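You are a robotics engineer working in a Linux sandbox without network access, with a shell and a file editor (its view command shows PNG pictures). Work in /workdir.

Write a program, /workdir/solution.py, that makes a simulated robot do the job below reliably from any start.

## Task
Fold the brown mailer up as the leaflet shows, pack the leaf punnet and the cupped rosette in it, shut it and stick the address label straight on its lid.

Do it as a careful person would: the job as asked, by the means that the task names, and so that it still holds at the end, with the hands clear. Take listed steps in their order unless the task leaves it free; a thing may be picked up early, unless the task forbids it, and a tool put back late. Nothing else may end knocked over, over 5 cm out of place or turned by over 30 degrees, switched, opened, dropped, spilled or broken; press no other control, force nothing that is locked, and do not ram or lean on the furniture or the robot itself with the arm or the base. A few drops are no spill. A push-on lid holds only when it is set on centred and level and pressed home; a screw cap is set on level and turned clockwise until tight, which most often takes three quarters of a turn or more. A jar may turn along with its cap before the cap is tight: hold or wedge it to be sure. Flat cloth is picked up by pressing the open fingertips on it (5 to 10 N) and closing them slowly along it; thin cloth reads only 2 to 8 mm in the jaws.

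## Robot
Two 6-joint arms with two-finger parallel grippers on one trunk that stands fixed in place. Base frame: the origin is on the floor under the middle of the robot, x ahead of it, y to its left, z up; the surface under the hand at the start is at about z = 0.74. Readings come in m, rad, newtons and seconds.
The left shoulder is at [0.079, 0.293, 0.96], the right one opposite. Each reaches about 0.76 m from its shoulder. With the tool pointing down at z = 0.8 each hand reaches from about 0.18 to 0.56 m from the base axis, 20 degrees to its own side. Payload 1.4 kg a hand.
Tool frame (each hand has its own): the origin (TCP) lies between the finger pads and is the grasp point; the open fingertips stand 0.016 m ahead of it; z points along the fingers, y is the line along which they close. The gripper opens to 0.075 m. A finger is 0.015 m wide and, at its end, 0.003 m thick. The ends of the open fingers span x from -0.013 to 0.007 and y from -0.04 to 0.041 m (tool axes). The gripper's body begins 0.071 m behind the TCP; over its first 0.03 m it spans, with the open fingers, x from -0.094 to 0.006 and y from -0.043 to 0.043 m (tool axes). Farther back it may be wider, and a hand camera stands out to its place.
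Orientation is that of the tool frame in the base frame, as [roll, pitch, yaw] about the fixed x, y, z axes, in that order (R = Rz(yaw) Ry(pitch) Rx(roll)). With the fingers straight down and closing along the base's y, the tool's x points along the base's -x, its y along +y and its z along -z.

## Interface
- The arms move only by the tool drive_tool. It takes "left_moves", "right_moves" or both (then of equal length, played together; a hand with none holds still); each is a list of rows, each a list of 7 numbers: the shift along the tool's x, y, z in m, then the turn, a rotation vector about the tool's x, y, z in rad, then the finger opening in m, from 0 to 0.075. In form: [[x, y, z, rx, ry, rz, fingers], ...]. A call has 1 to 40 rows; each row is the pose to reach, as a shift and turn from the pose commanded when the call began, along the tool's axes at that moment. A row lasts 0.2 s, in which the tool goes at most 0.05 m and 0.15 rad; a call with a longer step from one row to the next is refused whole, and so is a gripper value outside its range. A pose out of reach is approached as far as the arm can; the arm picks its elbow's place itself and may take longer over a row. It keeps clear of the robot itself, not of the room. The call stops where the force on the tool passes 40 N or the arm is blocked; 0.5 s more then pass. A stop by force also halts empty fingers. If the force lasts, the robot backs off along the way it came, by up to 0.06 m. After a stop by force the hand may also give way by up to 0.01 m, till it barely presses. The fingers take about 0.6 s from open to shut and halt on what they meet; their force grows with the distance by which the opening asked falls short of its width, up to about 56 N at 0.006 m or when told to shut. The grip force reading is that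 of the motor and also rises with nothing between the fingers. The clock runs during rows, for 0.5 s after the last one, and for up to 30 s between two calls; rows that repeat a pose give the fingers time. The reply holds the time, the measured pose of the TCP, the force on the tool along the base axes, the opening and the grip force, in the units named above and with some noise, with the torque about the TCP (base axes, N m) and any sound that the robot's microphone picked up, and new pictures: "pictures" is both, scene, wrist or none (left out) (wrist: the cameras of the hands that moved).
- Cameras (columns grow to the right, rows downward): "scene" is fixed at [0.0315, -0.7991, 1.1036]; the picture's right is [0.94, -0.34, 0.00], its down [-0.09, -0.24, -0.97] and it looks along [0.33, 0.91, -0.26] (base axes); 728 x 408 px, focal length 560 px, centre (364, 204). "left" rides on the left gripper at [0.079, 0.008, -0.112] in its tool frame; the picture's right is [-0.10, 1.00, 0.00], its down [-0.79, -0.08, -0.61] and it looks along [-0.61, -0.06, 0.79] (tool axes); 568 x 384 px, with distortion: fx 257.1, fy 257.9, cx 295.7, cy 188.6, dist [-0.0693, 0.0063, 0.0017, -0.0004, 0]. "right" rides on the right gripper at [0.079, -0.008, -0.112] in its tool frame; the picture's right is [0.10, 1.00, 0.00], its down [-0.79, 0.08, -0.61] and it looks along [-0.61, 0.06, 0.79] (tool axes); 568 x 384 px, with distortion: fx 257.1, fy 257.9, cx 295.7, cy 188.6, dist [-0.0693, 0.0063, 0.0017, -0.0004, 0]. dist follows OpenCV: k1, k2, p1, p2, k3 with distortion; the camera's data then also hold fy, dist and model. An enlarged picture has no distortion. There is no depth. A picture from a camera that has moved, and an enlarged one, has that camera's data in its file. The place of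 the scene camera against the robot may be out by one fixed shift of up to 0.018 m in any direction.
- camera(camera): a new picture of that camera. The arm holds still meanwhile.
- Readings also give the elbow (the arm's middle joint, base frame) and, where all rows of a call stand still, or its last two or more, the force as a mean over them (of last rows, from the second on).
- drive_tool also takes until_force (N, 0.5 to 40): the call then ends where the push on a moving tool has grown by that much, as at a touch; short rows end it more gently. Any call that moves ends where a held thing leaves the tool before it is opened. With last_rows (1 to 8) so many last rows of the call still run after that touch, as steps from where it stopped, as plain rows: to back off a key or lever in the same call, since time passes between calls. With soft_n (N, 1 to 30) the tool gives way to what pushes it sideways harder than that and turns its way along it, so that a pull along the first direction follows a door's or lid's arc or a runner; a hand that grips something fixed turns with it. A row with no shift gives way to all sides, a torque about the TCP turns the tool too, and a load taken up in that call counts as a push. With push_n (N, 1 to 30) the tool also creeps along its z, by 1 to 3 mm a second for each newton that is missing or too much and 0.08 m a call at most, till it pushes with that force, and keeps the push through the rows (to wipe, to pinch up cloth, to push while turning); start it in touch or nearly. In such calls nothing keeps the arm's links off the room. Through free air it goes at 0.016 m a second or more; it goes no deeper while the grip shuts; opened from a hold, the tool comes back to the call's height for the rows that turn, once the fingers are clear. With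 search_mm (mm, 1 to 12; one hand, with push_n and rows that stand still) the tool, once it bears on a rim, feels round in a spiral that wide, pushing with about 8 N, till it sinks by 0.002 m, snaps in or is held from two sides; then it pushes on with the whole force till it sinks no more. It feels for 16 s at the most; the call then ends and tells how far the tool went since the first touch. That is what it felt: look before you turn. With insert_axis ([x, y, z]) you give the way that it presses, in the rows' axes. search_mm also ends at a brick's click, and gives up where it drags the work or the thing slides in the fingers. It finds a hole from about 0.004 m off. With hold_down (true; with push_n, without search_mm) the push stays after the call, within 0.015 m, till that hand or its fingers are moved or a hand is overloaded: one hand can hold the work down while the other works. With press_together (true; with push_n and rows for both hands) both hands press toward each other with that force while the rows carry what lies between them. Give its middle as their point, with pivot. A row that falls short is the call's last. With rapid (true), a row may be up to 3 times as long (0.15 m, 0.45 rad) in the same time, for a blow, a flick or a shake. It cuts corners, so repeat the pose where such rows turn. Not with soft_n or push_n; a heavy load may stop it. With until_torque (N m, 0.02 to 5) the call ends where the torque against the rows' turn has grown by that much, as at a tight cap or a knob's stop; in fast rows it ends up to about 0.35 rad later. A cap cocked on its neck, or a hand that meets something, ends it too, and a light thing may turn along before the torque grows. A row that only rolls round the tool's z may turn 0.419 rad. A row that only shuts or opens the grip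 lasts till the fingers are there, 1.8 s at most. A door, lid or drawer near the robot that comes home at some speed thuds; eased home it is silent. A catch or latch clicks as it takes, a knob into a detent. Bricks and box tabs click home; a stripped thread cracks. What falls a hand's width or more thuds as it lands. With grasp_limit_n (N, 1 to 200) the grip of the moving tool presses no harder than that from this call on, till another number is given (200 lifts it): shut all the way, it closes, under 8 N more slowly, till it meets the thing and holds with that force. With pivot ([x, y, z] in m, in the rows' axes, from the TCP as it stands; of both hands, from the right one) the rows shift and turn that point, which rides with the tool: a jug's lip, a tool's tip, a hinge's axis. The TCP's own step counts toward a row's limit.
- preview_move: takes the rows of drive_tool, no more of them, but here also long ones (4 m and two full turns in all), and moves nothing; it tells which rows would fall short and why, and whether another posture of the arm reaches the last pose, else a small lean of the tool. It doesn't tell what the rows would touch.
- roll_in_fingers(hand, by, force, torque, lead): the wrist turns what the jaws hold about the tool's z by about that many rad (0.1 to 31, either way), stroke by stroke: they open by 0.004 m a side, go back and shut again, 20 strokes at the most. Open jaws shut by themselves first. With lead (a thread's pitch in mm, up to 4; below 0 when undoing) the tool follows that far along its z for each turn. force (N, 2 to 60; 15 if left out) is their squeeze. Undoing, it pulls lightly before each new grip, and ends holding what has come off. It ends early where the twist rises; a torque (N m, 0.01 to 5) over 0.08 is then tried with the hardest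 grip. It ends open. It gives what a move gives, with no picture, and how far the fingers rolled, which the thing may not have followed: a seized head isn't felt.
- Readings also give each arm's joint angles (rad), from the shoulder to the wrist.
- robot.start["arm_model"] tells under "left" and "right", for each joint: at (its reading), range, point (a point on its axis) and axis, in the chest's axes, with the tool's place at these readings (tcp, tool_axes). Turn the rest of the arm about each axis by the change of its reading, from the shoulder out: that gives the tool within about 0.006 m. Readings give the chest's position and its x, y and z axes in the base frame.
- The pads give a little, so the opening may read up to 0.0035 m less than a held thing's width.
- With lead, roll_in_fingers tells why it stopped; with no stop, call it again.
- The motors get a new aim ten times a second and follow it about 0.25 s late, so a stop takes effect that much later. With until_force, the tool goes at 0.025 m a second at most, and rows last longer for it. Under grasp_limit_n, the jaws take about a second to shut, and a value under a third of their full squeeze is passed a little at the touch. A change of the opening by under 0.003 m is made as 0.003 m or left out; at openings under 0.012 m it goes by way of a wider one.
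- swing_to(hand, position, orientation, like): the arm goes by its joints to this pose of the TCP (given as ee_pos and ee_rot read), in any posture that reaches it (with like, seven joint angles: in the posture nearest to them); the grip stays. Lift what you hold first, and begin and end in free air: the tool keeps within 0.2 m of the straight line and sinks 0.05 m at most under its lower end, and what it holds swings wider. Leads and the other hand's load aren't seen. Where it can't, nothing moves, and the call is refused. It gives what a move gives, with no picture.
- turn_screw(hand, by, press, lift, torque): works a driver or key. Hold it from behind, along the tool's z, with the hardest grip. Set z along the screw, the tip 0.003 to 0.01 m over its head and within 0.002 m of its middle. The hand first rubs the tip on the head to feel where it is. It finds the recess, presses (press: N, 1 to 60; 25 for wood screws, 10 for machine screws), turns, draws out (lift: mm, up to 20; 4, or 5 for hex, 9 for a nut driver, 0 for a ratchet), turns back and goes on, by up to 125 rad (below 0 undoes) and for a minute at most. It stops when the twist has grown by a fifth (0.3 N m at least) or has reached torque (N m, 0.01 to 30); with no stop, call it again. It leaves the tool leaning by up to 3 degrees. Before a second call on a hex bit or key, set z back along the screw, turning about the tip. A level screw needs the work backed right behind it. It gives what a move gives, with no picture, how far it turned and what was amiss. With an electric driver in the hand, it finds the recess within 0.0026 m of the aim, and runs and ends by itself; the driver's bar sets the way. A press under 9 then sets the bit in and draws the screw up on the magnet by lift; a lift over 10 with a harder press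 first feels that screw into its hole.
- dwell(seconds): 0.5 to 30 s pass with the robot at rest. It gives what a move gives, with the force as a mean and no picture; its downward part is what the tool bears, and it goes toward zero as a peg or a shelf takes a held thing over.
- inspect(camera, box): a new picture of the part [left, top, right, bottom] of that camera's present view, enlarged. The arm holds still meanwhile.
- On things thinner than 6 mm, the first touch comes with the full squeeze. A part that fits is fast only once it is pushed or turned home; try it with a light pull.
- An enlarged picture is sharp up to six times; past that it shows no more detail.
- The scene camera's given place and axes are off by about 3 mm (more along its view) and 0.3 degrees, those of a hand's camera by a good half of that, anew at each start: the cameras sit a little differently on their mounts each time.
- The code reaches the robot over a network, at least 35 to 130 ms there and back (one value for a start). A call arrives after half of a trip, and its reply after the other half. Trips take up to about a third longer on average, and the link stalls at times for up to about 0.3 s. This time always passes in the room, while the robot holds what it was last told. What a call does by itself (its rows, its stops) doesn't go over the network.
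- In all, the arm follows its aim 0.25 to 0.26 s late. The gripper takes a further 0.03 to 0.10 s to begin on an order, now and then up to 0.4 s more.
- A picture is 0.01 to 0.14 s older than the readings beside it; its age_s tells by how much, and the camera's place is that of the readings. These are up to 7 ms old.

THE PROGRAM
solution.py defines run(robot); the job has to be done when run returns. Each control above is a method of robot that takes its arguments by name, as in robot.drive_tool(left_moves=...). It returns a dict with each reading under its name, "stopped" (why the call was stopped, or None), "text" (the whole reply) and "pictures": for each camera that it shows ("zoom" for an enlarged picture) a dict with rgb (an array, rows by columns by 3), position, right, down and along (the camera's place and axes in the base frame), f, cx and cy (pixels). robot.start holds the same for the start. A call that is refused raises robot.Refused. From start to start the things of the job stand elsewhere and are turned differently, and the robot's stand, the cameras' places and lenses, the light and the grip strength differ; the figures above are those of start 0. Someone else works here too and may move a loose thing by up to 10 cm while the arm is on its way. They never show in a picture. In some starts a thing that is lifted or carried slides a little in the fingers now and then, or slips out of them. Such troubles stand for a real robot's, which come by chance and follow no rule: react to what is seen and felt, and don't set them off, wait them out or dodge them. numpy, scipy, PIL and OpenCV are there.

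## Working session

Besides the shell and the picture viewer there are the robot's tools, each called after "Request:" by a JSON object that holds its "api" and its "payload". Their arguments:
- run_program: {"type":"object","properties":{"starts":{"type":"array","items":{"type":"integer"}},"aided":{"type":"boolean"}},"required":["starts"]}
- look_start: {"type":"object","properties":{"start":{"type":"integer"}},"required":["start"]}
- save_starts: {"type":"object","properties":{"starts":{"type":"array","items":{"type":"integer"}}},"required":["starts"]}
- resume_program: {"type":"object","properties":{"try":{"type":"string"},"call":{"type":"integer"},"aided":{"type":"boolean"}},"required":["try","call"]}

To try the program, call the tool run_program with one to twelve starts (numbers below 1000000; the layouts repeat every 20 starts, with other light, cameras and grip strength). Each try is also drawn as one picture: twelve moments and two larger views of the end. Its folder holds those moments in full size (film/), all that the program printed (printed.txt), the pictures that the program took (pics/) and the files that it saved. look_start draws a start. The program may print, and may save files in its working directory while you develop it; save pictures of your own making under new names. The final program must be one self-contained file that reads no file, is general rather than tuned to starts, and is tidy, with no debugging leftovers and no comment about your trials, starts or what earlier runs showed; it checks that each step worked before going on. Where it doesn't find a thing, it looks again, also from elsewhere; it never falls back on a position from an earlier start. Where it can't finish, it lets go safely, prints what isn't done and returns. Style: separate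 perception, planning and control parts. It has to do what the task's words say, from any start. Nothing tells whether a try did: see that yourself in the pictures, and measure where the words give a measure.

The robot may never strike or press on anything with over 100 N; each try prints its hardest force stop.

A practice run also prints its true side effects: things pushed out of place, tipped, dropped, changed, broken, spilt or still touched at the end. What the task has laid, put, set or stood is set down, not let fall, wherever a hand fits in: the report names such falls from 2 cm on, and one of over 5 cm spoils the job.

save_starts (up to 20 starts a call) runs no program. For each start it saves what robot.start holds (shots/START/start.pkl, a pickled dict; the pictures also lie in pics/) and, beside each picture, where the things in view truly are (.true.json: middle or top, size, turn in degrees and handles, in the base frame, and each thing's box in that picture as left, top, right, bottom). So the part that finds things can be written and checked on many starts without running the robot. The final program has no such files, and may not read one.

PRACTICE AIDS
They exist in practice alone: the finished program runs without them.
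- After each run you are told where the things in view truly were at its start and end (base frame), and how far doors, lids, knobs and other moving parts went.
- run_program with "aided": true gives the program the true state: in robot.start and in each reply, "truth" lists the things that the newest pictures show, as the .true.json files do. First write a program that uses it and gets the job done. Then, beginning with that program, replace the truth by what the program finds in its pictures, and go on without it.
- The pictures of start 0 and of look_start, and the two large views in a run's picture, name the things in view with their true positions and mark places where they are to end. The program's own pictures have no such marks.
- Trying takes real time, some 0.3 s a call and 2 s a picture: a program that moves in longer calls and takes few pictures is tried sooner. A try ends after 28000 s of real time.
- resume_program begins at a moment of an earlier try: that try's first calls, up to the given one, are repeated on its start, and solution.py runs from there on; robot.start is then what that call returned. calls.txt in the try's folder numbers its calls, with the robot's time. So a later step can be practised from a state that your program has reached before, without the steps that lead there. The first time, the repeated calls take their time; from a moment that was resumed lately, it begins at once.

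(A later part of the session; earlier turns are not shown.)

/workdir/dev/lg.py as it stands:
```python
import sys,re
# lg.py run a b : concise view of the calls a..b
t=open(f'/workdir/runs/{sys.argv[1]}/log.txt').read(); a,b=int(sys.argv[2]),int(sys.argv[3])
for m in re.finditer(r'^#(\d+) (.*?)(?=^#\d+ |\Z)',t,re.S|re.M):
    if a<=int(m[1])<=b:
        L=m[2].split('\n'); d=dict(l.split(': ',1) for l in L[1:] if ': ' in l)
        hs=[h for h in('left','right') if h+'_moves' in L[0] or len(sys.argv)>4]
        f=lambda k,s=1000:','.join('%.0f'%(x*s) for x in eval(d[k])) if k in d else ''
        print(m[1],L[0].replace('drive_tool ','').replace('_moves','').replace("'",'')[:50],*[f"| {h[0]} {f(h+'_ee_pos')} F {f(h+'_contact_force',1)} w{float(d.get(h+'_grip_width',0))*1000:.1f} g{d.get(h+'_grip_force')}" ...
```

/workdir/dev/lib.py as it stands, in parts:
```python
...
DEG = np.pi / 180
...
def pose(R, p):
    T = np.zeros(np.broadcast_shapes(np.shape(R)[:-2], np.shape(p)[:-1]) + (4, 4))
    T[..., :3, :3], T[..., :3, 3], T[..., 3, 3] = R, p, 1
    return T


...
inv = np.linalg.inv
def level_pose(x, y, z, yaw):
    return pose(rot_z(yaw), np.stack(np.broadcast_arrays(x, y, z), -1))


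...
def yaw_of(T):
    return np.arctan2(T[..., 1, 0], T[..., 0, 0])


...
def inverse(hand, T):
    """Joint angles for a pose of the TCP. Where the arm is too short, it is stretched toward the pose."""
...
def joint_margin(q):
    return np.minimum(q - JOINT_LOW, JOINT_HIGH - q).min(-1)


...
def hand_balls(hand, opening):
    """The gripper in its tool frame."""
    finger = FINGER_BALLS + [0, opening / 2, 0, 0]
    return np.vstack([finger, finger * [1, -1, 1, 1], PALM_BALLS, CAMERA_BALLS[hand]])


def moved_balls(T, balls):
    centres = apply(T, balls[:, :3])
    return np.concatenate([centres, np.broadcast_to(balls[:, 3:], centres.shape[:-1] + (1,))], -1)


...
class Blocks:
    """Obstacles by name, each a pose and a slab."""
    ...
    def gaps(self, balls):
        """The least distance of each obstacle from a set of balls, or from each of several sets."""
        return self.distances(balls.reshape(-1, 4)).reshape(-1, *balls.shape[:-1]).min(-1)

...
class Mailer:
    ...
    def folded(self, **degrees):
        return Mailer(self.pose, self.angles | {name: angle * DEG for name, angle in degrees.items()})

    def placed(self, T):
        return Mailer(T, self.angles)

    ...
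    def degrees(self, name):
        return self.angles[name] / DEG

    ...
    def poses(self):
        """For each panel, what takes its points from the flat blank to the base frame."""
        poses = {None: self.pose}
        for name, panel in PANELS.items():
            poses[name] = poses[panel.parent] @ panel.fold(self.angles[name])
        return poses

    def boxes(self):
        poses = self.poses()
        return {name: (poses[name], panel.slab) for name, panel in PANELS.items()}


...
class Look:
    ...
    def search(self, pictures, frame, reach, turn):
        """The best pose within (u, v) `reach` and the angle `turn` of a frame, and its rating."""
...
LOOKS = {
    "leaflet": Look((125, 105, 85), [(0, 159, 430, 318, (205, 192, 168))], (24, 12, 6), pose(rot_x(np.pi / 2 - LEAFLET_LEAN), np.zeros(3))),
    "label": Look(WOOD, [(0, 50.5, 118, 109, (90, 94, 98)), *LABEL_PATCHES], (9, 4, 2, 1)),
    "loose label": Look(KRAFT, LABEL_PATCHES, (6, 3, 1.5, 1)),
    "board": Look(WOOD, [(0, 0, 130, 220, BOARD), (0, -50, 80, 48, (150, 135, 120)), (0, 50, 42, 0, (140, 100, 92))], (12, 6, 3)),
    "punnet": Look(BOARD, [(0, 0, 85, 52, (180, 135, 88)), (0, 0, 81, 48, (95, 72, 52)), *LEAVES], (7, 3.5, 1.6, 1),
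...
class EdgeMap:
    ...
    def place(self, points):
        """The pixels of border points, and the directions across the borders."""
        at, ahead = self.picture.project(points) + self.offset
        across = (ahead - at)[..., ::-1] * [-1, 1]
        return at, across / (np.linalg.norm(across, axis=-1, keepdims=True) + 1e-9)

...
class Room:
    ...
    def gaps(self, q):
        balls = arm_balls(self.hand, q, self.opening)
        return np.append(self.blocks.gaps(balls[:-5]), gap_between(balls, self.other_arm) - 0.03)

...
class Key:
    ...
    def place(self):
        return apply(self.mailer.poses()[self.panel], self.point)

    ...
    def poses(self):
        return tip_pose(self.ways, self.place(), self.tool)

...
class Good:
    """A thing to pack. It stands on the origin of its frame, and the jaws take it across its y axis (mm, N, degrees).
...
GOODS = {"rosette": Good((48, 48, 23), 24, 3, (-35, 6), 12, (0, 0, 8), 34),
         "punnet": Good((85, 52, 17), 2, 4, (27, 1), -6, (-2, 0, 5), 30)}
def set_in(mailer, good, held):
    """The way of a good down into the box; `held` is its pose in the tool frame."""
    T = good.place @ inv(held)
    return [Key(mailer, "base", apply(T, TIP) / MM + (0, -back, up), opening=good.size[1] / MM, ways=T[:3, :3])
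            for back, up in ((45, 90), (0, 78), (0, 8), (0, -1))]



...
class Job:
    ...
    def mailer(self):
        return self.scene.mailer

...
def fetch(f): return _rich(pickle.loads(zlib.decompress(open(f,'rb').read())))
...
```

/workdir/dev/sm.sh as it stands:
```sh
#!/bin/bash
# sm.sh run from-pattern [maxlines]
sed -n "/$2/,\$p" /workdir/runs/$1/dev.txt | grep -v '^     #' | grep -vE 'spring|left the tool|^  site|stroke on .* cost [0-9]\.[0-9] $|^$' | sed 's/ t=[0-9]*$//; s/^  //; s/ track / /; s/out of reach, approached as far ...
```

```bash
cd /workdir/dev; cat /tmp/dry.txt; cp -r ../src ../src_old15; cat spy.py | head -80; ls ../runs | tail -22; ls ../runs/108*/ | head -50
```

```text
import pickle,base64,zlib
np.set_printoptions(precision=2,suppress=True,linewidth=170)
def say(*a):
    with open('dev.txt','a') as o: print(*a,file=o)
class Spy:
    def __init__(s,robot,calls=0): s._r=robot; s.calls=calls; s.start=robot.start; s.Refused=robot.Refused; s.truth={}; s.seen={}
    def __getattr__(s,n):
        f=getattr(s._r,n)
        def g(**k):
            r=f(**k); s.calls+=1
            with open('log.txt','a') as o: o.write(f"#{s.calls} {n} { {a:(len(b) if isinstance(b,list) else b) for a,b in k.items()} }\n"+'\n'.join(l for l in r['text'].split('\n') if 'truth' not in l)[:1500]+'\n')
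            if r.get('truth') and r.get('pictures'): s.truth={t['name'].replace('brown mailer ',''):t for t in r['truth']}; s.seen.update(s.truth)
            if r.get('stopped') or 'short' in r['text']: say('  !!',s.calls,r.get('stopped'),[l[:200] for l in r['text'].split('\n') if 'short' in l])
            for l in r['text'].split('\n'):
                if 'sound' in l or 'click' in l or 'thud' in l or 'heard' in l: say('  ~~',s.calls,l[:150])
            return r
        return g
def _plain(o):
    if isinstance(o,Spy): return None
    if type(o).__module__==Spy.__module__: return ('@',type(o).__name__,{k:_plain(v) for k,v in o.__dict__.items() if k!='reply'})
    if isinstance(o,dict): return {k:_plain(v) for k,v in o.items()}
    if isinstance(o,(list,tuple)): return type(o)(_plain(v) for v in o)
    return o
def _rich(o):
    if isinstance(o,tuple) and len(o)==3 and isinstance(o[0],str) and o[0]=='@':
        x=object.__new__(globals()[o[1]]); x.__dict__.update({k:_rich(v) for k,v in o[2].items()}); return x
    if isinstance(o,dict): return {k:_rich(v) for k,v in o.items()}
    if isinstance(o,(list,tuple)): return type(o)(_rich(v) for v in o)
    return o
def keep(name,o): open(name+'.pkz','wb').write(zlib.compress(pickle.dumps(_plain(o)),1))
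def fetch(f): return _rich(pickle.loads(zlib.decompress(open(f,'rb').read())))
def checkpoint(robot,name,*o): keep('ck_'+name,(robot.calls,o)); print('checkpoint',name,'call',robot.calls)
def restore(robot):
    calls,o=_rich(pickle.loads(zlib.decompress(base64.b64decode(CHECKPOINT))))
    robot=Spy(robot,calls); rig=o[0]; rig.robot=robot; rig.reply=robot.start
    for a in rig.arms.values():
        for k,v in dict(push=np.zeros(3),habits=np.zeros(13),habit_slopes=np.zeros((6,13)),lessons=[]).items(): a.__dict__.setdefault(k,v)
    return (robot,)+tuple(o)

SHORT={'front wall':'F','back wall':'B','lid':'L','tuck flap':'T'}
LONG={'front wall':'front','back wall':'back','lid':'lid','tuck flap':'tuck'}
CENTRE={'base':(0,0),'front':(0,-80.2),'back':(0,80.7),'lid':(0,159),'tuck':(0,234.4)}
for _s in('left','right'):
    for _n,_k,_l,_c in(('outer wall','o','outer',(115,0)),('wall top','t','top',(149.7,0)),('inner wall','i','inner',(184,0)),('front ear','fe','front ear',(101.5,-79)),('back ear','be','back ear',(101.5,79)),('lid wing','w','wing',(95.2,159))):
        SHORT[_s+' '+_n]=_s[0]+_k; LONG[_s+' '+_n]=_s+' '+_l; CENTRE[_s+' '+_l]=(_c[0]*SIDE[_s],_c[1])
def true_mailer(T,M):
    M=M.folded(**{LONG[n]:t['now'] for n,t in T.items() if n in LONG}); seen={LONG[n]:t for n,t in T.items() if n in LONG}
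    if 'brown mailer' in T: seen['base']=T['brown mailer']
    hidden=[n for n in PANELS if n not in seen and n!='base' and any(c in seen for c in family(n))]; P0=flat=pose(rot_z(yaw_of(M.pose)),[*M.pose[:2,3],.7415])
    def make(x): return Mailer(P0@twist(x[:6]),M.angles|{n:M.angles[n]+a for n,a in zip(hidden,x[6:])})
    def res(x):
        Q=make(x).poses(); r=[x*[.01,.01,.05,.003,.003,.001,*[.001]*len(hidden)]]
        for n,t in seen.items():
            r.append(apply(Q[n],np.r_[CENTRE[n],0]*MM)-t['centre'])
            if 'axis' in t: a=Q[n][:3,:3]@PANELS[n].axis; r.append(0.1*(a*np.sign(a@t['axis'])-t['axis']))
        return np.concatenate(r)
    return make(least_squares(res,np.zeros(6+len(hidden))).x)
def show(M,brief=True):
    k={v:SHORT[n] for n,v in LONG.items()}; w=M.pose[:3,2]@rot_z(yaw_of(M.pose))
    return ' '.join(f"{k[n]}={a/DEG:.0f}" for n,a in M.angles.items() if abs(a)>2.5*DEG and not(brief and abs(a/DEG-90)<7 and k[n][1:] in('o','t','i','fe','be') and M.angles[n.split()[0]+' inner']>1.3))+' (%.0f %.0f %.0f %.1f)'%(*M.pose[:2,3]*1000,M.pose[2,3]*1000-741.5,yaw_of(M.pose)/DEG)+(' tilt u%.0f v%.0f'%tuple(w[:2]/DEG) if np.hypot(*w[:2])>1.5*DEG else '')
094_start1
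095_start1
096_start0
097_start0
098_start0
099_start0
100_start0
101_start0
102_start0
103_start0
104_start1
104_start2
104_start3
105_start1
105_start2
105_start3
105_start4
105_start6
105_start8
106_start3
107_start3
108_start3
calls.txt
ck_0583.pkz
ck_0641.pkz
ck_0672.pkz
dev.txt
film
film.png
lk_0643.pkz
log.txt
pics
printed.txt
solution.py
tr_0637.pkz
```

```bash
cd /workdir/dev; cat fake.py; cat ../src/c_cam.py | head -60
```

```text
# offline dry run: a robot that goes exactly where it is told, eyes replaced by the expected state
import sys,pickle,json,os; os.makedirs('/tmp/fake',exist_ok=True)
exec(open('/workdir/dev/lib.py').read()); exec(open('/workdir/dev/full.py').read()); os.chdir('/tmp/fake')
def truth_of(n):
    T={}
    for c in('scene','left','right'):
        for t in json.load(open(f'/workdir/shots/{n}/pics/000_{c}.true.json'))['things']: T[t['name']]=t
    return T
class Fake:
    Refused=RuntimeError
    def __init__(s,n):
        s.start=pickle.load(open(f'/workdir/shots/{n}/start.pkl','rb')); s.T={h:read_pose(s.start,h) for h in HANDS}; s.w={h:.075 for h in HANDS}; s.t=0; s.block=0
    def reply(s):
        r={'text':'heard: click'*(s.block==.009),'stopped':None,'time':s.t}
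        for h in HANDS: r|={h+'_ee_pos':s.T[h][:3,3],h+'_ee_rot':Rotation.from_matrix(s.T[h][:3,:3]).as_euler('xyz'),h+'_grip_width':max(s.w[h],s.block,.0025),h+'_contact_force':[0,0,0]}
        return r
    def drive_tool(s,grasp_limit_n=None,**k):
        if grasp_limit_n: s.block=.05*(grasp_limit_n<6)+.009*(grasp_limit_n in(9,45))
        for h in HANDS:
            m=k.get(h+'_moves')
            if m: s.T[h]=s.T[h]@twist(np.array(m[-1][:6])); s.w[h]=m[-1][6]; n=len(m)
        s.t+=.2*n+.5; return s.reply()
    def dwell(s,seconds): s.t+=seconds; return s.reply()
def dry(n,places=None):
    global say
    job=begin(Fake(n)); T=truth_of(n); sc=job.scene; m=T['brown mailer']
    Rig.settle=lambda *a,**k:True; Hands.insist=lambda *a:0; Arm.learn=lambda s:0
    Arm.tool=lambda s:getattr(s,'goal',forward(s.hand,s.joints))
    sc.mailer=Mailer(level_pose(*m['centre'][:2],.7415,m['yaw']*DEG)); sc.unexplored=set()
    sc.places=places(n,T)
    import glob
    for f in sorted(glob.glob(f'/workdir/runs/1*_start{n}/ck_00[5-9]?.pkz'))[::-1]:
        P=fetch(f)[1][1].places
        if len(P)==5: sc.places=P; print('real places',f); break
    def tr(s,hand,spreads,*a,**k):
        M=s.scene.mailer; s.aim(hand,borders(M)[0][borders_of(["base","front","back",*spreads])],.28,M.site()[:3,:3]@(0.35*SIDE[hand],-.25,1))
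    Eye.track=tr; Eye.find=lambda s,name:nearest_hand(s.scene.places[name])
    for h in HANDS: job.hands.park(h,OPEN)
    DEV['stage']='raising the walls'; go_on(job)
def places(n,T):
    P={k:level_pose(*T[v]['centre'][:2],.815 if k=='label' else .752,T[v]['yaw']*DEG) for k,v in TN.items() if v in T}
    P.setdefault('label',level_pose(.4,-.42,.815,-np.pi/2)); P.setdefault('board',P['punnet']@shift([0,.05,0]))
    for k,v in(('punnet',-.05),('rosette',.05)): P.setdefault(k,P['board']@shift([0,v,0]))
    P['leaflet']=level_pose(.565 if n in(5,7,14,18) else .62,0,.74,-np.pi/2); return P
if __name__=='__main__':
    say=print; dry(int(sys.argv[1]),places)

# ======================================================================
# Perception: cameras
# ======================================================================

class Picture:
    """A picture with its lens and the pose of its camera in the base frame."""

    def __init__(self, data):
        self.rgb = np.asarray(data["rgb"])
        self.height, self.width = self.rgb.shape[:2]
        self.focal = np.array([data["f"], data.get("fy", data["f"])], float)
        self.centre = np.array([data["cx"], data["cy"]], float)
        self.dist = None if data.get("dist") is None else np.asarray(data["dist"], float)
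        U, _, V = np.linalg.svd(np.array([data["right"], data["down"], data["along"]], float).T)
        self.pose = pose(U @ V, data["position"])
        self.depth = np.full((self.height, self.width), 9, np.float32)

    def pixels(self, points):
        """Where points given in the camera's frame appear."""
        depth = np.maximum(points[..., 2], 1e-3)
        x, y = points[..., 0] / depth, points[..., 1] / depth
        if self.dist is not None:
            k1, k2, p1, p2, k3 = self.dist
            r2 = np.minimum(x * x + y * y, 4.0)
            gain = 1 + r2 * (k1 + r2 * (k2 + r2 * k3))
            x, y = (x * gain + 2 * p1 * x * y + p2 * (r2 + 2 * x * x),
                    y * gain + p1 * (r2 + 2 * y * y) + 2 * p2 * x * y)
        return self.centre + self.focal * np.stack([x, y], -1)

    def project(self, points):
        return self.pixels(apply(inv(self.pose), points))

    def rays(self, pixels):
        """Directions of sight in the base frame."""
        seen = (np.asarray(pixels, float) - self.centre) / self.focal
        x, y = seen[..., 0], seen[..., 1]
        if self.dist is not None:
            k1, k2, p1, p2, k3 = self.dist
            for _ in range(8):
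                r2 = x * x + y * y
                gain = 1 + r2 * (k1 + r2 * (k2 + r2 * k3))
                x, y = ((seen[..., 0] - 2 * p1 * x * y - p2 * (r2 + 2 * x * x)) / gain,
                        (seen[..., 1] - p1 * (r2 + 2 * y * y) - 2 * p2 * x * y) / gain)
        return np.stack([x, y, np.ones_like(x)], -1) @ self.pose[:3, :3].T

    def on_level(self, pixels, z):
        rays = self.rays(pixels)
        return self.pose[:3, 3] + rays * ((z - self.pose[2, 3]) / rays[..., 2:3])

    def hide(self, balls):
        """Note how far each pixel sees before it meets the trunk or one of the balls."""
        rays = self.rays(np.stack(np.meshgrid(np.arange(1.5, self.width, 4), np.arange(1.5, self.height, 4)), -1))
        rays /= np.linalg.norm(rays, axis=2, keepdims=True)
        eye, radii = self.pose[:3, 3], balls[:, 3] + 1.5 * MM
        along = rays @ (balls[:, :3] - eye).T
        met = (along > radii) & (((balls[:, :3] - eye) ** 2).sum(1) - along ** 2 < radii ** 2)
        depth = np.where(met, along - radii, 9).min(2)
        depth[Blocks(TRUNK).cover(eye, eye + 2 * rays.reshape(-1, 3)).reshape(depth.shape)] = 0
        depth = cv2.erode(depth.astype(np.float32), np.ones((2, 2), np.uint8))
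```

```bash
cd /workdir/dev; ./sm.sh 105_start3 'pack' 60; ls ../runs/105_start3/*.pkz | xargs -n1 basename | tr '\n' ' '; cat t9.py; grep -l "put_in" ../runs/*/dev.txt
```

```text
#383 pack 
#399 r5 s=0.50 F=91 B=90 (401 -6 0 -90.4) | 0.6 -0.7 -0.3 -0.1°  
#407 put_in rosette
#409 look rosette 0.03 r=0.55 (416 265 -172) err 0.3 1.6 72.1°
#418 l5 s=0.50 F=90 B=89 (400 -2 0 -91.1) | -0.6 -0.1 -0.3 0.1°  
#442 put_in punnet
#445 look punnet 0.03 r=0.32 (506 309 115) err -0.6 2.2 -0.7°
#454 l5 s=0.48 F=90 B=89 ri?99 (400 -2 0 -91.1) | -0.7 0.1 -0.4 0.1°  
#486 l5 s=0.47 F=90 B=90 (402 -11 0 -95.5) | -0.3 0.8 -0.4 0.4°  
#486 set_wing right
#496 r2 s=0.49 F=90 B=90 ri?98 (400 -11 0 -94.9) | 1.2 -0.1 0.1 -0.1°  
#512 r2 s=0.51 F=90 B=90 ri?98 rw=92 (399 -8 0 -95.1) | -0.5 0.5 0.2 -0.0°  
#512 set_wing left
#532 l4 s=0.51 F=90 B=90 lt?81 li?100 rw=92 (400 -8 0 -95.1) | 0.3 0.5 -0.4 -0.1°  
#554 l4 s=0.52 F=90 B=90 lt?80 li?100 lw=94 rw=92 (399 -9 1 -94.4) | -0.4 0.1 -0.4 0.3°  
#554 bend_flap 
#559 l2 s=0.69 F=90 B=91 L=58 lt?80 li?100 lw=94 rw=92 (396 -8 0 -94.9) | 0.3 0.2 -0.5 0.4°  
#573 left stroke on lid cost 11.2 
#583 l2 s=0.61 F=91 B?91 L=54 T=11 lw=94 ri?98 rw=92 (407 -4 0 -93.8) | -0.5 0.6 -0.5 0.0°  
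#583 fold_flap 
#615 l2 s=0.60 F?90 B=90 L=45 T?66 lw=94 rw=92 (406 -7 0 -96.7) | -0.2 1.0 -0.3 -0.0°  
#615 tuck_flap 
#646 l3 s=0.63 F=91 B=91 L=54 T=53 lw=94 ri?98 rw=92 (405 -4 0 -99.0) | -0.5 0.4 -0.2 0.2°  
#646 fold_flap 
#675 l3 s=0.62 F?90 B=90 L=43 T?77 lw=94 rw=92 (395 -2 0 -97.9) | 0.1 0.7 -0.2 0.1°  
#675 tuck_flap 
#707 l3 s=0.64 F=91 B=91 L=54 T=60 lw=94 ri?98 rw=92 (392 1 0 -96.2) | 0.1 0.1 -0.3 0.1°  
#707 tuck_flap 
#748 l3 s=0.64 F=91 B=91 L=54 T=60 lw=94 ri?98 rw=92 (387 4 0 -95.1) | 0.2 0.2 -0.3 0.1°  
#748 tuck_flap 
#788 l3 s=0.65 F=91 B=91 L=54 T=60 lw=94 ri?98 rw=92 (382 8 0 -94.5) | 0.1 -0.2 -0.2 -0.0°  
#788 tuck_flap 
#826 l3 s=0.64 F=91 B=91 L=54 T=61 lw=94 ri?98 rw=92 (374 12 0 -91.7) | -0.1 0.1 -0.2 0.1°  
#826 tuck_flap 
#865 l3 s=0.61 F=91 B=91 L=54 T=60 lw=94 rw=92 (368 14 0 -89.8) | 0.3 -0.1 -0.1 -0.4°  
#865 end real 2892
ck_0069.pkz ck_0119.pkz ck_0167.pkz ck_0191.pkz ck_0194.pkz ck_0230.pkz ck_0259.pkz ck_0269.pkz ck_0303.pkz ck_0338.pkz ck_0348.pkz ck_0383.pkz ck_0407.pkz ck_0442.pkz ck_0486.pkz ck_0512.pkz ck_0554.pkz ck_0583.pkz ck_0615.pkz ck_0646.pkz ck_0675.pkz ck_0707.pkz ck_0748.pkz ck_0788.pkz ck_0826.pkz ck_0865.pkz lk_0055.pkz lk_0057.pkz lk_0059.pkz lk_0061.pkz lk_0063.pkz lk_0065.pkz lk_0067.pkz lk_0069.pkz lk_0409.pkz lk_0445.pkz tr_0085.pkz tr_0093.pkz tr_0119.pkz tr_0140.pkz tr_0167.pkz tr_0191.pkz tr_0204.pkz tr_0215.pkz tr_0230.pkz tr_0238.pkz tr_0247.pkz tr_0259.pkz tr_0269.pkz tr_0303.pkz tr_0314.pkz tr_0325.pkz tr_0338.pkz tr_0348.pkz tr_0383.pkz tr_0399.pkz tr_0418.pkz tr_0454.pkz tr_0486.pkz tr_0496.pkz tr_0512.pkz tr_0532.pkz tr_0554.pkz tr_0559.pkz tr_0583.pkz tr_0615.pkz tr_0646.pkz tr_0675.pkz tr_0707.pkz tr_0748.pkz tr_0788.pkz tr_0826.pkz tr_0865.pkz from lib import *
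import glob,time,sys
def differ(M,t,names):
    d=untwist(inv(t.pose)@M.pose); k={v:SHORT[n] for n,v in LONG.items()}
    a={k[n]:(M.angles[n]-t.angles[n])/DEG for n in names}
    return '%.1f %.1f %.1f° '%(*d[:2]*1000,d[5]/DEG)+' '.join(f'{n}{x:+.0f}' for n,x in a.items() if abs(x)>1.5)
if __name__=='__main__':
  for f in sys.argv[1:]:
    pics,exp,spr,things,a,t,seen=fetch(f)
    if not isinstance(exp,list): exp,a=[exp.placed(exp.site())],a[0]
    for p in pics: p.depth=p.depth.astype(np.float32)
    print(f[8:],show(t))
    for n in range(2,len(pics)+1):
        t0=time.time(); tr=best_fit(pics[:n],exp,spr,things,a)
        print('   ',n,'%.0fs s%.2f'%(time.time()-t0,tr.support()),'SURE' if tr.sure() else [k for k in CREASES if tr.refuted(k)]+[f'{k}:{tr.doubt[k]/DEG:.1f}/{tr.support(family(k)):.2f}' for k in tr.loose if tr.doubt[k]>2.5*DEG or tr.support(family(k))<.28],show(tr.mailer).split('(')[0],'|',differ(tr.mailer,t,[LONG[n] for n in seen if n in LONG]))
        if tr.sure(): break
    ims=[]
    for p in pics:
        im=np.ascontiguousarray(p.rgb[...,::-1]).copy(); e=EdgeMap(p,t.pose[:3,3],things); P=borders(tr.mailer)
        for x,y in p.project(P[0][e.visible(tr.mailer,P,True)]): cv2.circle(im,(int(x),int(y)),1,(0,0,255),-1)
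        ims.append(cv2.resize(im,(568,384)))
    ims+=[ims[0]*0]*(-len(ims)%3); cv2.imwrite('/tmp/tr.png',np.vstack([np.hstack(ims[k:k+3]) for k in range(0,len(ims),3)]))
../runs/105_start3/dev.txt
../runs/105_start8/dev.txt
```

```bash
cd /workdir/dev; grep -h "look " ../runs/10[45]_*/dev.txt | awk '{print $3,$4,$5}' | sort | awk '{k=$1" "$2; a[k]=a[k]" "substr($3,3)} END{for(k in a) print k, a[k]}' | sort; cat > q8.py <<'E'
from lib import *
ims=[]
for run,n in(('105_start3','0486'),('105_start3','0454')):
    pics,exp,spr,things,a,t,seen=fetch(f'../runs/{run}/tr_{n}.pkz')
    for p in pics: p.depth=p.depth.astype(np.float32)
    for name,g in GOODS.items():
        guess=t.pose@level_pose(*g.place[:2,3],.0015,np.pi/2)
        for k,p in enumerate(pics):
            if p.hand:
                T,r=LOOKS[name].search([p],guess,(.03,.03),np.pi); print(n,name,k,'%.2f'%r,(inv(t.pose)@T)[:2,3]*1000,yaw_of(inv(t.pose)@T)/DEG)
    ims+=[cv2.resize(p.rgb[...,::-1],(568,384)) for p in pics if p.hand][:2]
n,pics,*_=fetch('../runs/105_start3/lk_0445.pkz'); ims.append(cv2.resize(pics[0].rgb[...,::-1],(568,384)))
n,pics,*_=fetch('../runs/105_start3/lk_0409.pkz'); ims.append(cv2.resize(pics[0].rgb[...,::-1],(568,384)))
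cv2.imwrite('/tmp/a.png',np.vstack([np.hstack(ims[:3]),np.hstack(ims[3:6])]))
E
python3 q8.py; cat /tmp/dry.txt
```

```text
board 0.01  0.05 0.06 0.09 0.10 0.10 0.22 0.23 0.23 0.23 0.23 0.24 0.24 0.24 0.26 0.27
board 0.06  0.23 0.23 0.24 0.25 0.32 0.33
board 0.27  0.08 0.15 0.19 0.19 0.19 0.20 0.21 0.23 0.24 0.25 0.25 0.26 0.27 0.30 0.35
label 0.01  0.38 0.39 0.45 0.46 0.47 0.47 0.48 0.50
label 0.27  0.09 0.22 0.27 0.27 0.31 0.32 0.33 0.37
leaflet 0.35  0.45 0.45 0.45 0.45 0.49 0.49 0.50 0.50 0.57
punnet 0.01  0.32 0.32 0.39 0.39 0.43 0.43 0.44 0.47
punnet 0.03  0.30 0.32
punnet 0.27  0.10 0.18 0.19 0.20 0.20 0.28 0.28 0.29
rosette 0.01  0.53 0.53 0.54 0.54 0.54 0.55 0.57 0.57
rosette 0.03  0.51 0.55
rosette 0.27  0.22 0.24 0.30 0.32 0.34 0.35 0.36 0.36
0486 rosette 0 0.40 [-40.71   7.56] 150.46772064908637
0486 rosette 2 0.19 [-40.53   6.39] 161.05731371200136
0486 rosette 3 0.37 [-40.16   7.75] -146.25823480730895
0486 rosette 4 0.48 [-40.26   7.94] -103.21310833669042
0486 punnet 0 0.30 [17.66  3.11] -85.53891933672796
0486 punnet 2 0.22 [16.95  1.62] -85.2274776660375
0486 punnet 3 0.22 [18.98 -0.1 ] -85.07891718405688
0486 punnet 4 0.37 [18.48  3.93] -85.65391987489572
0454 rosette 0 0.41 [-33.84   5.85] 153.62483503041946
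0454 rosette 2 0.25 [-33.43   5.08] 140.93049904661578
0454 rosette 3 0.28 [-33.9    5.97] 140.87944734281544
0454 rosette 4 0.43 [-33.43   4.54] -157.6004605476538
0454 punnet 0 -0.01 [-12.07  -9.94] 153.32703549844172
0454 punnet 2 -0.01 [-7.16 -7.41] 149.35951693165356
0454 punnet 3 -0.02 [ 46.28 -17.72] 155.91454760721655
0454 punnet 4 -0.02 [-0.24 -7.72] 175.61319957771826
```

View /tmp/a.png

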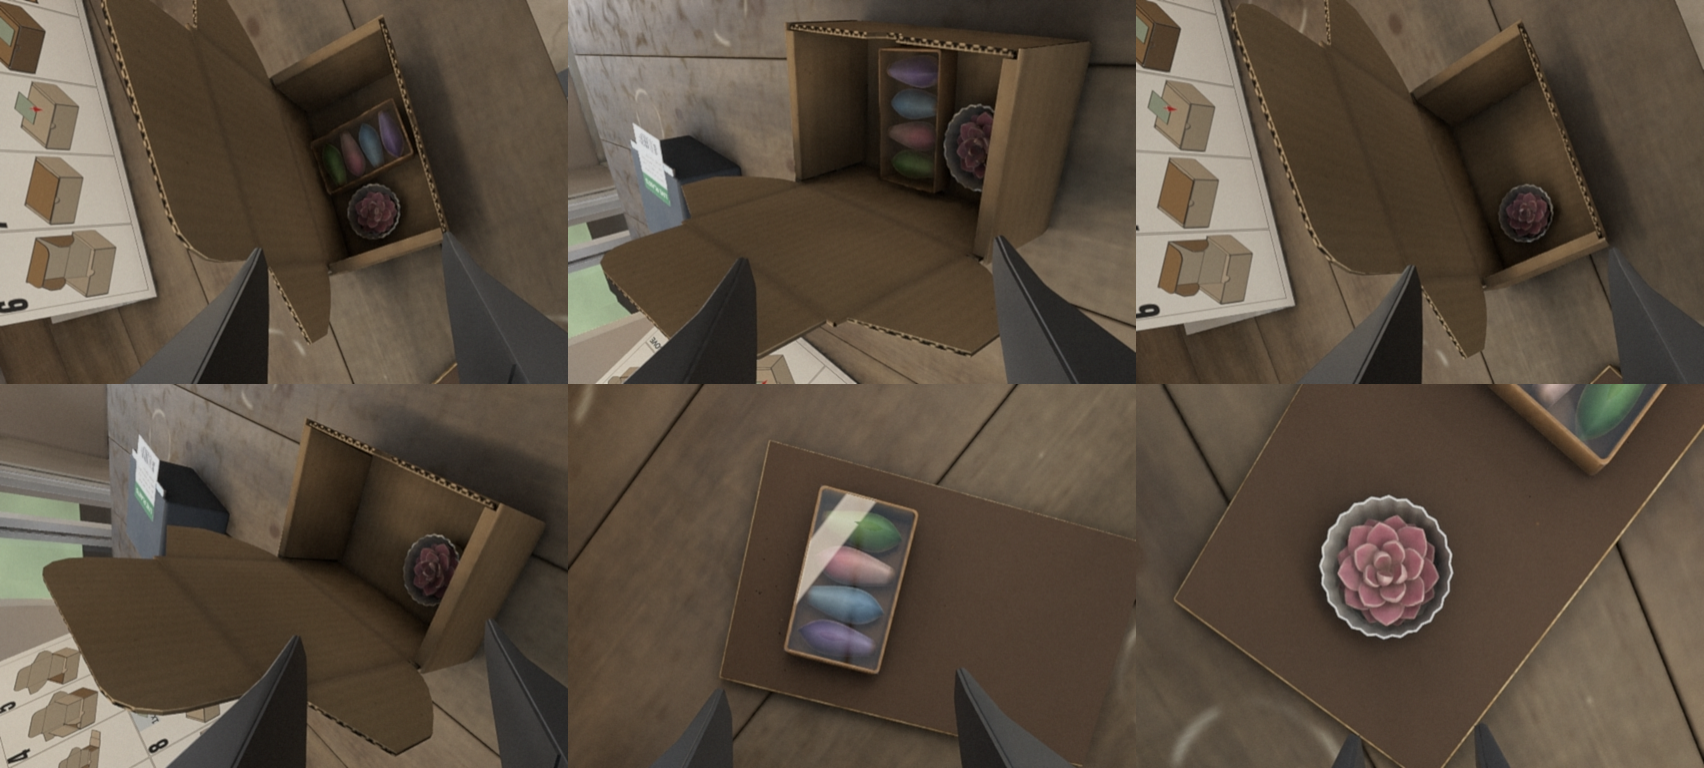

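```bash
cd /workdir/dev; sed -n 1,75p ../src/b_body.py; python3 lg.py 105_start3 455 478
```

```text
# ======================================================================
# The robot's shape, as balls
# ======================================================================

def ball_row(a, b, count):
    """Evenly spaced balls (x, y, z, radius) from a to b, given in mm."""
    return np.linspace(a, b, count) * MM


FINGER_BALLS = np.vstack([
    ball_row((-1, 1.5, 12, 4.5), (-3, 5, -17, 7.5), 5), ball_row((-5, 7, -28, 9.5), (-8, 12, -58, 13), 3),
    ball_row((-10, 2, 4, 4.5), (-33, 5, -21, 6), 5), ball_row((-19, 5, -18, 8), (-30, 11, -56, 13), 3),
    ball_row((-40, 6, -32, 8), (-58, 9, -50, 10), 3), ball_row((-52, 12, -60, 12), (-88, 11, -61, 10), 3)])
PALM_BALLS = np.vstack([
    *(ball_row((-82, y, -80, 14), (-6, y, -80, 14), 5) for y in (-30, 0, 30)),
    ball_row((-44, 0, -105, 33), (-44, 0, -166, 35), 3), ball_row((-82, 0, -98, 16), (-82, 0, -98, 16), 1)])
CAMERA_BALLS = {hand: np.vstack([ball_row((0, 0, -118, 9), (62, 6 * side, -120, 8), 5),
                                 ball_row((82, 8 * side, -120, 17), (82, 8 * side, -120, 17), 1)])
                for hand, side in (("left", 1), ("right", -1))}
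WRIST_BALLS = np.vstack([ball_row((72, 0, 0, 40), (62, 0, 35, 40), 2), ball_row((0, 0, 74, 46), (30, 0, 60, 40), 2)])
FOREARM_BALLS = ball_row((-60, 0, 0, 42), (-60, 0, 245, 38), 6)
UPPER_ARM_BALLS = ball_row((0, 0, 0, 50), (0, 0, 264, 50), 5)
RAIL_BALLS = ball_row((-12, -24, -66, 12), (-12, 24, -66, 12), 5)
ARM_FEET = np.vstack([ball_row((0, 0, -80, 55), (0, 0, -20, 60), 3) + [*SHOULDER[hand], 0] for hand in HANDS])


def hand_balls(hand, opening):
    """The gripper in its tool frame."""
    finger = FINGER_BALLS + [0, opening / 2, 0, 0]
    return np.vstack([finger, finger * [1, -1, 1, 1], PALM_BALLS, CAMERA_BALLS[hand]])


def moved_balls(T, balls):
    centres = apply(T, balls[:, :3])
    return np.concatenate([centres, np.broadcast_to(balls[:, 3:], centres.shape[:-1] + (1,))], -1)


def arm_balls(hand, q, opening):
    """Gripper, wrist, forearm and upper arm in the base frame."""
    points, directions, T = chain(hand, q)
    back, side = -directions[..., 4, :], directions[..., 3, :]
    wrist = pose(np.stack([back, side, np.cross(back, side)], -1), points[..., 4, :])
    forearm = pose(rot_z(q[..., 0]) @ rot_y(q[..., 1] + q[..., 2]), points[..., 2, :])
    upper_arm = pose(rot_z(q[..., 0]) @ rot_y(q[..., 1]), points[..., 1, :])
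    return np.concatenate([moved_balls(T, hand_balls(hand, opening)), moved_balls(wrist, WRIST_BALLS),
                           moved_balls(forearm, FOREARM_BALLS), moved_balls(upper_arm, UPPER_ARM_BALLS)], -2)


def gap_between(a, b):
    """The least distance between the balls `a` (or each of several such sets) and the balls `b`."""
    flat = a.reshape(-1, 4)
    gaps = np.concatenate([(cdist(flat[k:k + 500, :3], b[:, :3]) - b[:, 3]).min(1) for k in range(0, len(flat), 500)])
    return (gaps.reshape(a.shape[:-1]) - a[..., 3]).min(-1)


def behind_balls(eyes, points, balls):
    """Which of the points (columns) the balls hide from each eye (rows)."""
    rays, centres = points - eyes[:, None], balls[:, :3] - eyes[:, None]
    lengths = np.linalg.norm(rays, axis=2, keepdims=True)
    along = rays / lengths @ centres.swapaxes(1, 2)
    beside = (centres ** 2).sum(2)[:, None] - along ** 2
    return ((along > 0) & (along < lengths) & (beside < balls[:, 3] ** 2)).any(2)


class Slab:
    """A convex outline in the plane z = 0 of some frame, with a thickness."""

    def __init__(self, outline, thickness):
        corners = cv2.convexHull(np.array(outline, np.float32)[:, :2].copy())[:, 0].astype(float)
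        sides = np.roll(corners, -1, 0) - corners
        normals = sides[:, ::-1] * [1, -1] / np.linalg.norm(sides, axis=1, keepdims=True)
        self.corners, self.thickness = corners, thickness
        self.planes = np.vstack([(0, 0, 1, 0), np.c_[normals, np.zeros(len(sides)), -(normals * corners).sum(1)]])
455 {left: 40} | l 497,316,819 F 0,0,2 w74.9 g0.2
456 {left: 4} | l 501,322,816 F -0,-1,1 w74.9 g0.1
457 {left: 2} | l 500,317,814 F -3,-0,-0 w74.9 g0.1
458 {left: 2} | l 496,316,809 F -3,-0,-0 w74.9 g0.0
459 {left: 9} | l 499,316,768 F 0,0,2 w74.9 g0.1
460 {left: 2} | l 498,320,766 F 0,-1,2 w74.9 g0.1
461 {left: 10, grasp_limit_n: 4} | l 499,321,766 F 0,-1,5 w51.7 g3.3
462 {left: 11} | l 496,323,824 F -1,0,-2 w51.7 g3.1
463 {left: 31} | l 344,-25,851 F 1,-0,2 w51.7 g2.9
464 {left: 9} | l 389,-22,836 F -2,2,-0 w51.7 g2.3
465 {left: 2} | l 393,-24,839 F -1,-1,-2 w51.7 g2.0
466 {left: 2} | l 392,-27,846 F 1,1,-1 w51.7 g2.7
467 {left: 2} | l 388,-25,841 F 0,1,1 w51.7 g2.9
468 {left: 2} | l 390,-24,842 F 2,-3,-2 w51.7 g2.4
469 {left: 15} | l 388,-28,772 F 1,0,0 w51.7 g2.3
470 {left: 2} | l 390,-24,772 F 2,-3,-2 w51.7 g2.7
471 {left: 2} | l 389,-24,771 F -2,2,0 w51.7 g2.6
472 {left: 2} | l 390,-25,772 F -2,2,-0 w51.7 g2.8
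473 {left: 6} | l 392,-27,766 F -0,-1,3 w51.7 g2.8
474 {left: 4} | l 392,-27,765 F -1,1,2 w57.7 g0.1
475 {left: 19} | l 345,-25,856 F 3,-2,-1 w57.7 g0.0
476 {left: 4, grasp_limit_n: 200} | l 345,-25,856 F 2,-3,0 w74.6 g0.0
477 {left: 20} | l 392,84,946 F 0,-0,-1 w74.6 g0.0
478 inspect {camera: left, box: 4}
```

```bash
cd /workdir/dev; cat > q9.py <<'E'
from lib import *
_,(rig,scene,*_)=fetch('../runs/105_start3/ck_0442.pkz')
M=scene.mailer.placed(level_pose(.4,0,.7415,-np.pi/2))
def rep(name,g,L=0):
    m=M.folded(lid=L); B=Blocks(m.boxes())
    for k in set_in(m,g,inv(g.grip))[1::2]:
      T=k.poses()[0]
      for op in (g.size[1],g.size[1]+.006):
        b=moved_balls(T,hand_balls('left',op)); gp=B.gaps(b)
        print(name,'L',L,'op %.0f'%(op*1000),{n:round(float(x)*1000) for n,x in zip(B.names,gp) if x<.008},'rf %.1f'%np.degrees(joint_margin(inverse('left',T))))
for n,g in GOODS.items(): rep(n,g); rep(n,g,13)
for u,tilt in((27,-10),(27,-12),(24,-12),(30,-14)): rep(f'p {u} {tilt}',Good((85,52,17),2,4,(u,1),tilt,(-2,0,5),30))
E
python3 q9.py
```

```text
rosette L 0 op 48 {'tuck': 3} rf 54.1
rosette L 0 op 54 {'tuck': 3} rf 54.1
rosette L 0 op 48 {'base': 5, 'front': 6, 'lid': 3} rf 56.1
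rosette L 0 op 54 {'base': 5, 'front': 5, 'lid': 3, 'left inner': 8} rf 56.1
rosette L 13 op 48 {'lid': 4, 'tuck': -12} rf 54.1
rosette L 13 op 54 {'lid': 4, 'tuck': -12} rf 54.1
rosette L 13 op 48 {'base': 5, 'front': 6, 'lid': -10, 'tuck': 1} rf 56.1
rosette L 13 op 54 {'base': 5, 'front': 5, 'lid': -10, 'tuck': 1, 'left inner': 8} rf 56.1
punnet L 0 op 52 {'tuck': 2} rf 62.7
punnet L 0 op 58 {'tuck': 2} rf 62.7
punnet L 0 op 52 {'base': 3, 'front': 4, 'lid': 2, 'right inner': 8} rf 70.2
punnet L 0 op 58 {'base': 2, 'front': 4, 'lid': 2, 'right top': 6, 'right inner': 5, 'right front ear': 7} rf 70.2
punnet L 13 op 52 {'lid': 6, 'tuck': -12} rf 62.7
punnet L 13 op 58 {'lid': 6, 'tuck': -12} rf 62.7
punnet L 13 op 52 {'base': 3, 'front': 4, 'lid': -11, 'tuck': 1, 'right inner': 8} rf 70.2
punnet L 13 op 58 {'base': 2, 'front': 4, 'lid': -11, 'tuck': 1, 'right top': 6, 'right inner': 5, 'right front ear': 7, 'right wing': 7} rf 70.2
p 27 -10 L 0 op 52 {'tuck': 2} rf 67.3
p 27 -10 L 0 op 58 {'tuck': 2} rf 67.3
p 27 -10 L 0 op 52 {'base': 3, 'front': 3, 'lid': 2} rf 68.7
p 27 -10 L 0 op 58 {'base': 2, 'front': 3, 'lid': 2} rf 68.7
p 27 -12 L 0 op 52 {'tuck': 2} rf 69.6
p 27 -12 L 0 op 58 {'tuck': 2} rf 69.6
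p 27 -12 L 0 op 52 {'base': 2, 'front': 3, 'lid': 2} rf 66.8
p 27 -12 L 0 op 58 {'base': 2, 'front': 3, 'lid': 2} rf 66.8
p 24 -12 L 0 op 52 {'tuck': 2} rf 69.9
p 24 -12 L 0 op 58 {'tuck': 2} rf 69.9
p 24 -12 L 0 op 52 {'base': 2, 'front': 3, 'lid': 2} rf 66.1
p 24 -12 L 0 op 58 {'base': 2, 'front': 3, 'lid': 2} rf 66.1
p 30 -14 L 0 op 52 {'tuck': 2} rf 70.4
p 30 -14 L 0 op 58 {'tuck': 2} rf 70.4
p 30 -14 L 0 op 52 {'base': 2, 'front': 3, 'lid': 2} rf 65.6
p 30 -14 L 0 op 58 {'base': 2, 'front': 3, 'lid': 2} rf 65.6
```

```bash
cd /workdir/dev; cat /tmp/dry.txt; ./sm.sh 105_start6 '' 45 130; cat ../runs/105_start6/printed.txt | head; ls ../runs/105_start6/ ../runs/105_start6/film | grep -v pkz | tr '\n' ' '
```

```text
the right back ear fold: the front wall is not between the fingers; looking again
the left back ear fold: the front wall is not between the fingers; looking again
the left wall: the left hand has no room for its next stroke; looking again
the left wall: the left arm was stopped on its way; looking again
the left wall: the mailer is not where it was expected; looking again
the left wall: a move was stopped: None; looking again
FAILED in folding the sides Trouble('the left wall did not work')
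../runs/105_start6/: calls.txt dev.txt film film.png log.txt pics printed.txt solution.py  ../runs/105_start6/film: 00_0s.png 01_52s.png 02_122s.png 03_174s.png 04_250s.png 05_392s.png 06_548s.png 07_864s.png 08_1022s.png 09_1203s.png 10_1487s.png 11_1668s.png sed: -e expression #1, char 0: no previous regular expression
```

```bash
cd /workdir/dev; ./sm.sh 105_start6 'blank' 30 130; grep -n "look" ../runs/105_start6/dev.txt; tail -n 2 /tmp/fake{5,7,12,14,16,18}.txt | cut -c1-150
```

```text
#48 blank  (309 -112 -0 -63.8) offset [0.54 4.54] 1.2° 18 1
#55 look leaflet 0.35 r=0.50 (569 -46 -92)
#57 look rosette 0.27 r=0.35 (380 242 -56) err 0.7 0.3 49.7°
#59 look rosette 0.01 r=0.54 (380 243 -180) err 1.1 0.4 -73.6°
#61 look punnet 0.27 r=0.20 (284 269 -104) err 2.5 1.7 2.0°
#63 look punnet 0.01 r=0.44 (284 268 -105) err 2.1 1.3 1.4°
#65 look label 0.27 r=0.33 (340 -382 -117) err 0.8 -0.2 1.6°
#67 look label 0.01 r=0.48 (340 -383 -118) err 0.6 -1.6 0.9°
#69 look board 0.06 r=0.23 (328 261 -105) err -2.2 7.0 1.0°
#69 scoop 
#83 r2 s=0.66  (302 -58 0 -87.6) | -0.8 0.2 -0.5 0.0°   
#100 r2 s=0.65  (292 -44 0 -93.3) | -0.8 0.2 -0.5 -0.1°   
#108 r2 s=0.64  (292 -44 0 -93.3) | -0.4 0.7 -0.4 0.0°   
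#130 r3 s=0.56 B=33 (292 -44 0 -93.4) | -0.8 -0.6 -0.5 0.0°   
#130 sweep 
#149 l2 s=0.61 B=30 (353 -63 0 -83.8) | -0.6 1.2 -0.7 -0.1°   
#175 l2 s=0.53 F=50 B=28 L=10 (351 -63 0 -83.8) | 1.2 1.4 -0.7 -0.4° B+3 L-5  
#175 set_back 
#199 l3 s=0.51 F=47 B=89 L=13 lbe?-11 rbe=-12 (351 -64 -0 -83.8) | -0.4 1.8 -0.5 -0.0°   
#199 fold_sides 
#202 set_ear right back
#212 r2 s=0.50 F=87 B=85 L=12 lbe=-12 rbe?-11 (329 -75 0 -82.9) | 0.2 1.0 -0.7 -0.1°   
#221 r2 s=0.53 F=88 B=85 L=12 lbe=-12 rbe?-10 (433 38 0 -111.3) | 1.1 0.6 -0.1 -0.2° F-10 
TROUBLE the front wall is not between the fingers
#234 l3 s=0.51 F=50 B=84 L=12 lbe=-12 rbe=-12 (448 35 0 -116.9) | -0.5 0.4 -0.3 -0.2°   
#234 set_ear right back
#242 r2 s=0.52 F=87 B=83 L=12 lbe=-12 rbe?-11 (423 42 0 -116.7) | 1.1 0.4 -0.0 0.1°   
#251 r2 s=0.52 F=89 B=83 L=12 lbe=-12 rbe?-11 (431 23 0 -110.4) | 1.1 0.3 -0.2 -0.1°   
#265 r2 s=0.52 F=89 B=89 L=10 lbe=-12 rbe?96 (433 24 0 -109.3) | -0.6 -0.3 -0.3 -0.1°   
#265 set_ear right front
2:  #55 look leaflet 0.35 r=0.50 (569 -46 -92)
3:  #57 look rosette 0.27 r=0.35 (380 242 -56) err 0.7 0.3 49.7°
4:  #59 look rosette 0.01 r=0.54 (380 243 -180) err 1.1 0.4 -73.6°
5:  #61 look punnet 0.27 r=0.20 (284 269 -104) err 2.5 1.7 2.0°
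6:  #63 look punnet 0.01 r=0.44 (284 268 -105) err 2.1 1.3 1.4°
7:  #65 look label 0.27 r=0.33 (340 -382 -117) err 0.8 -0.2 1.6°
8:  #67 look label 0.01 r=0.48 (340 -383 -118) err 0.6 -1.6 0.9°
9:  #69 look board 0.06 r=0.23 (328 261 -105) err -2.2 7.0 1.0°
==> /tmp/fake5.txt <==
done sticking the label on
#324 end real 153 t=1029

==> /tmp/fake7.txt <==
done sticking the label on
#325 end real 159 t=1015

==> /tmp/fake12.txt <==

==> /tmp/fake14.txt <==

==> /tmp/fake16.txt <==
done sticking the label on
#305 end real 67 t=938

==> /tmp/fake18.txt <==
done sticking the label on
#305 end real 78 t=945
```

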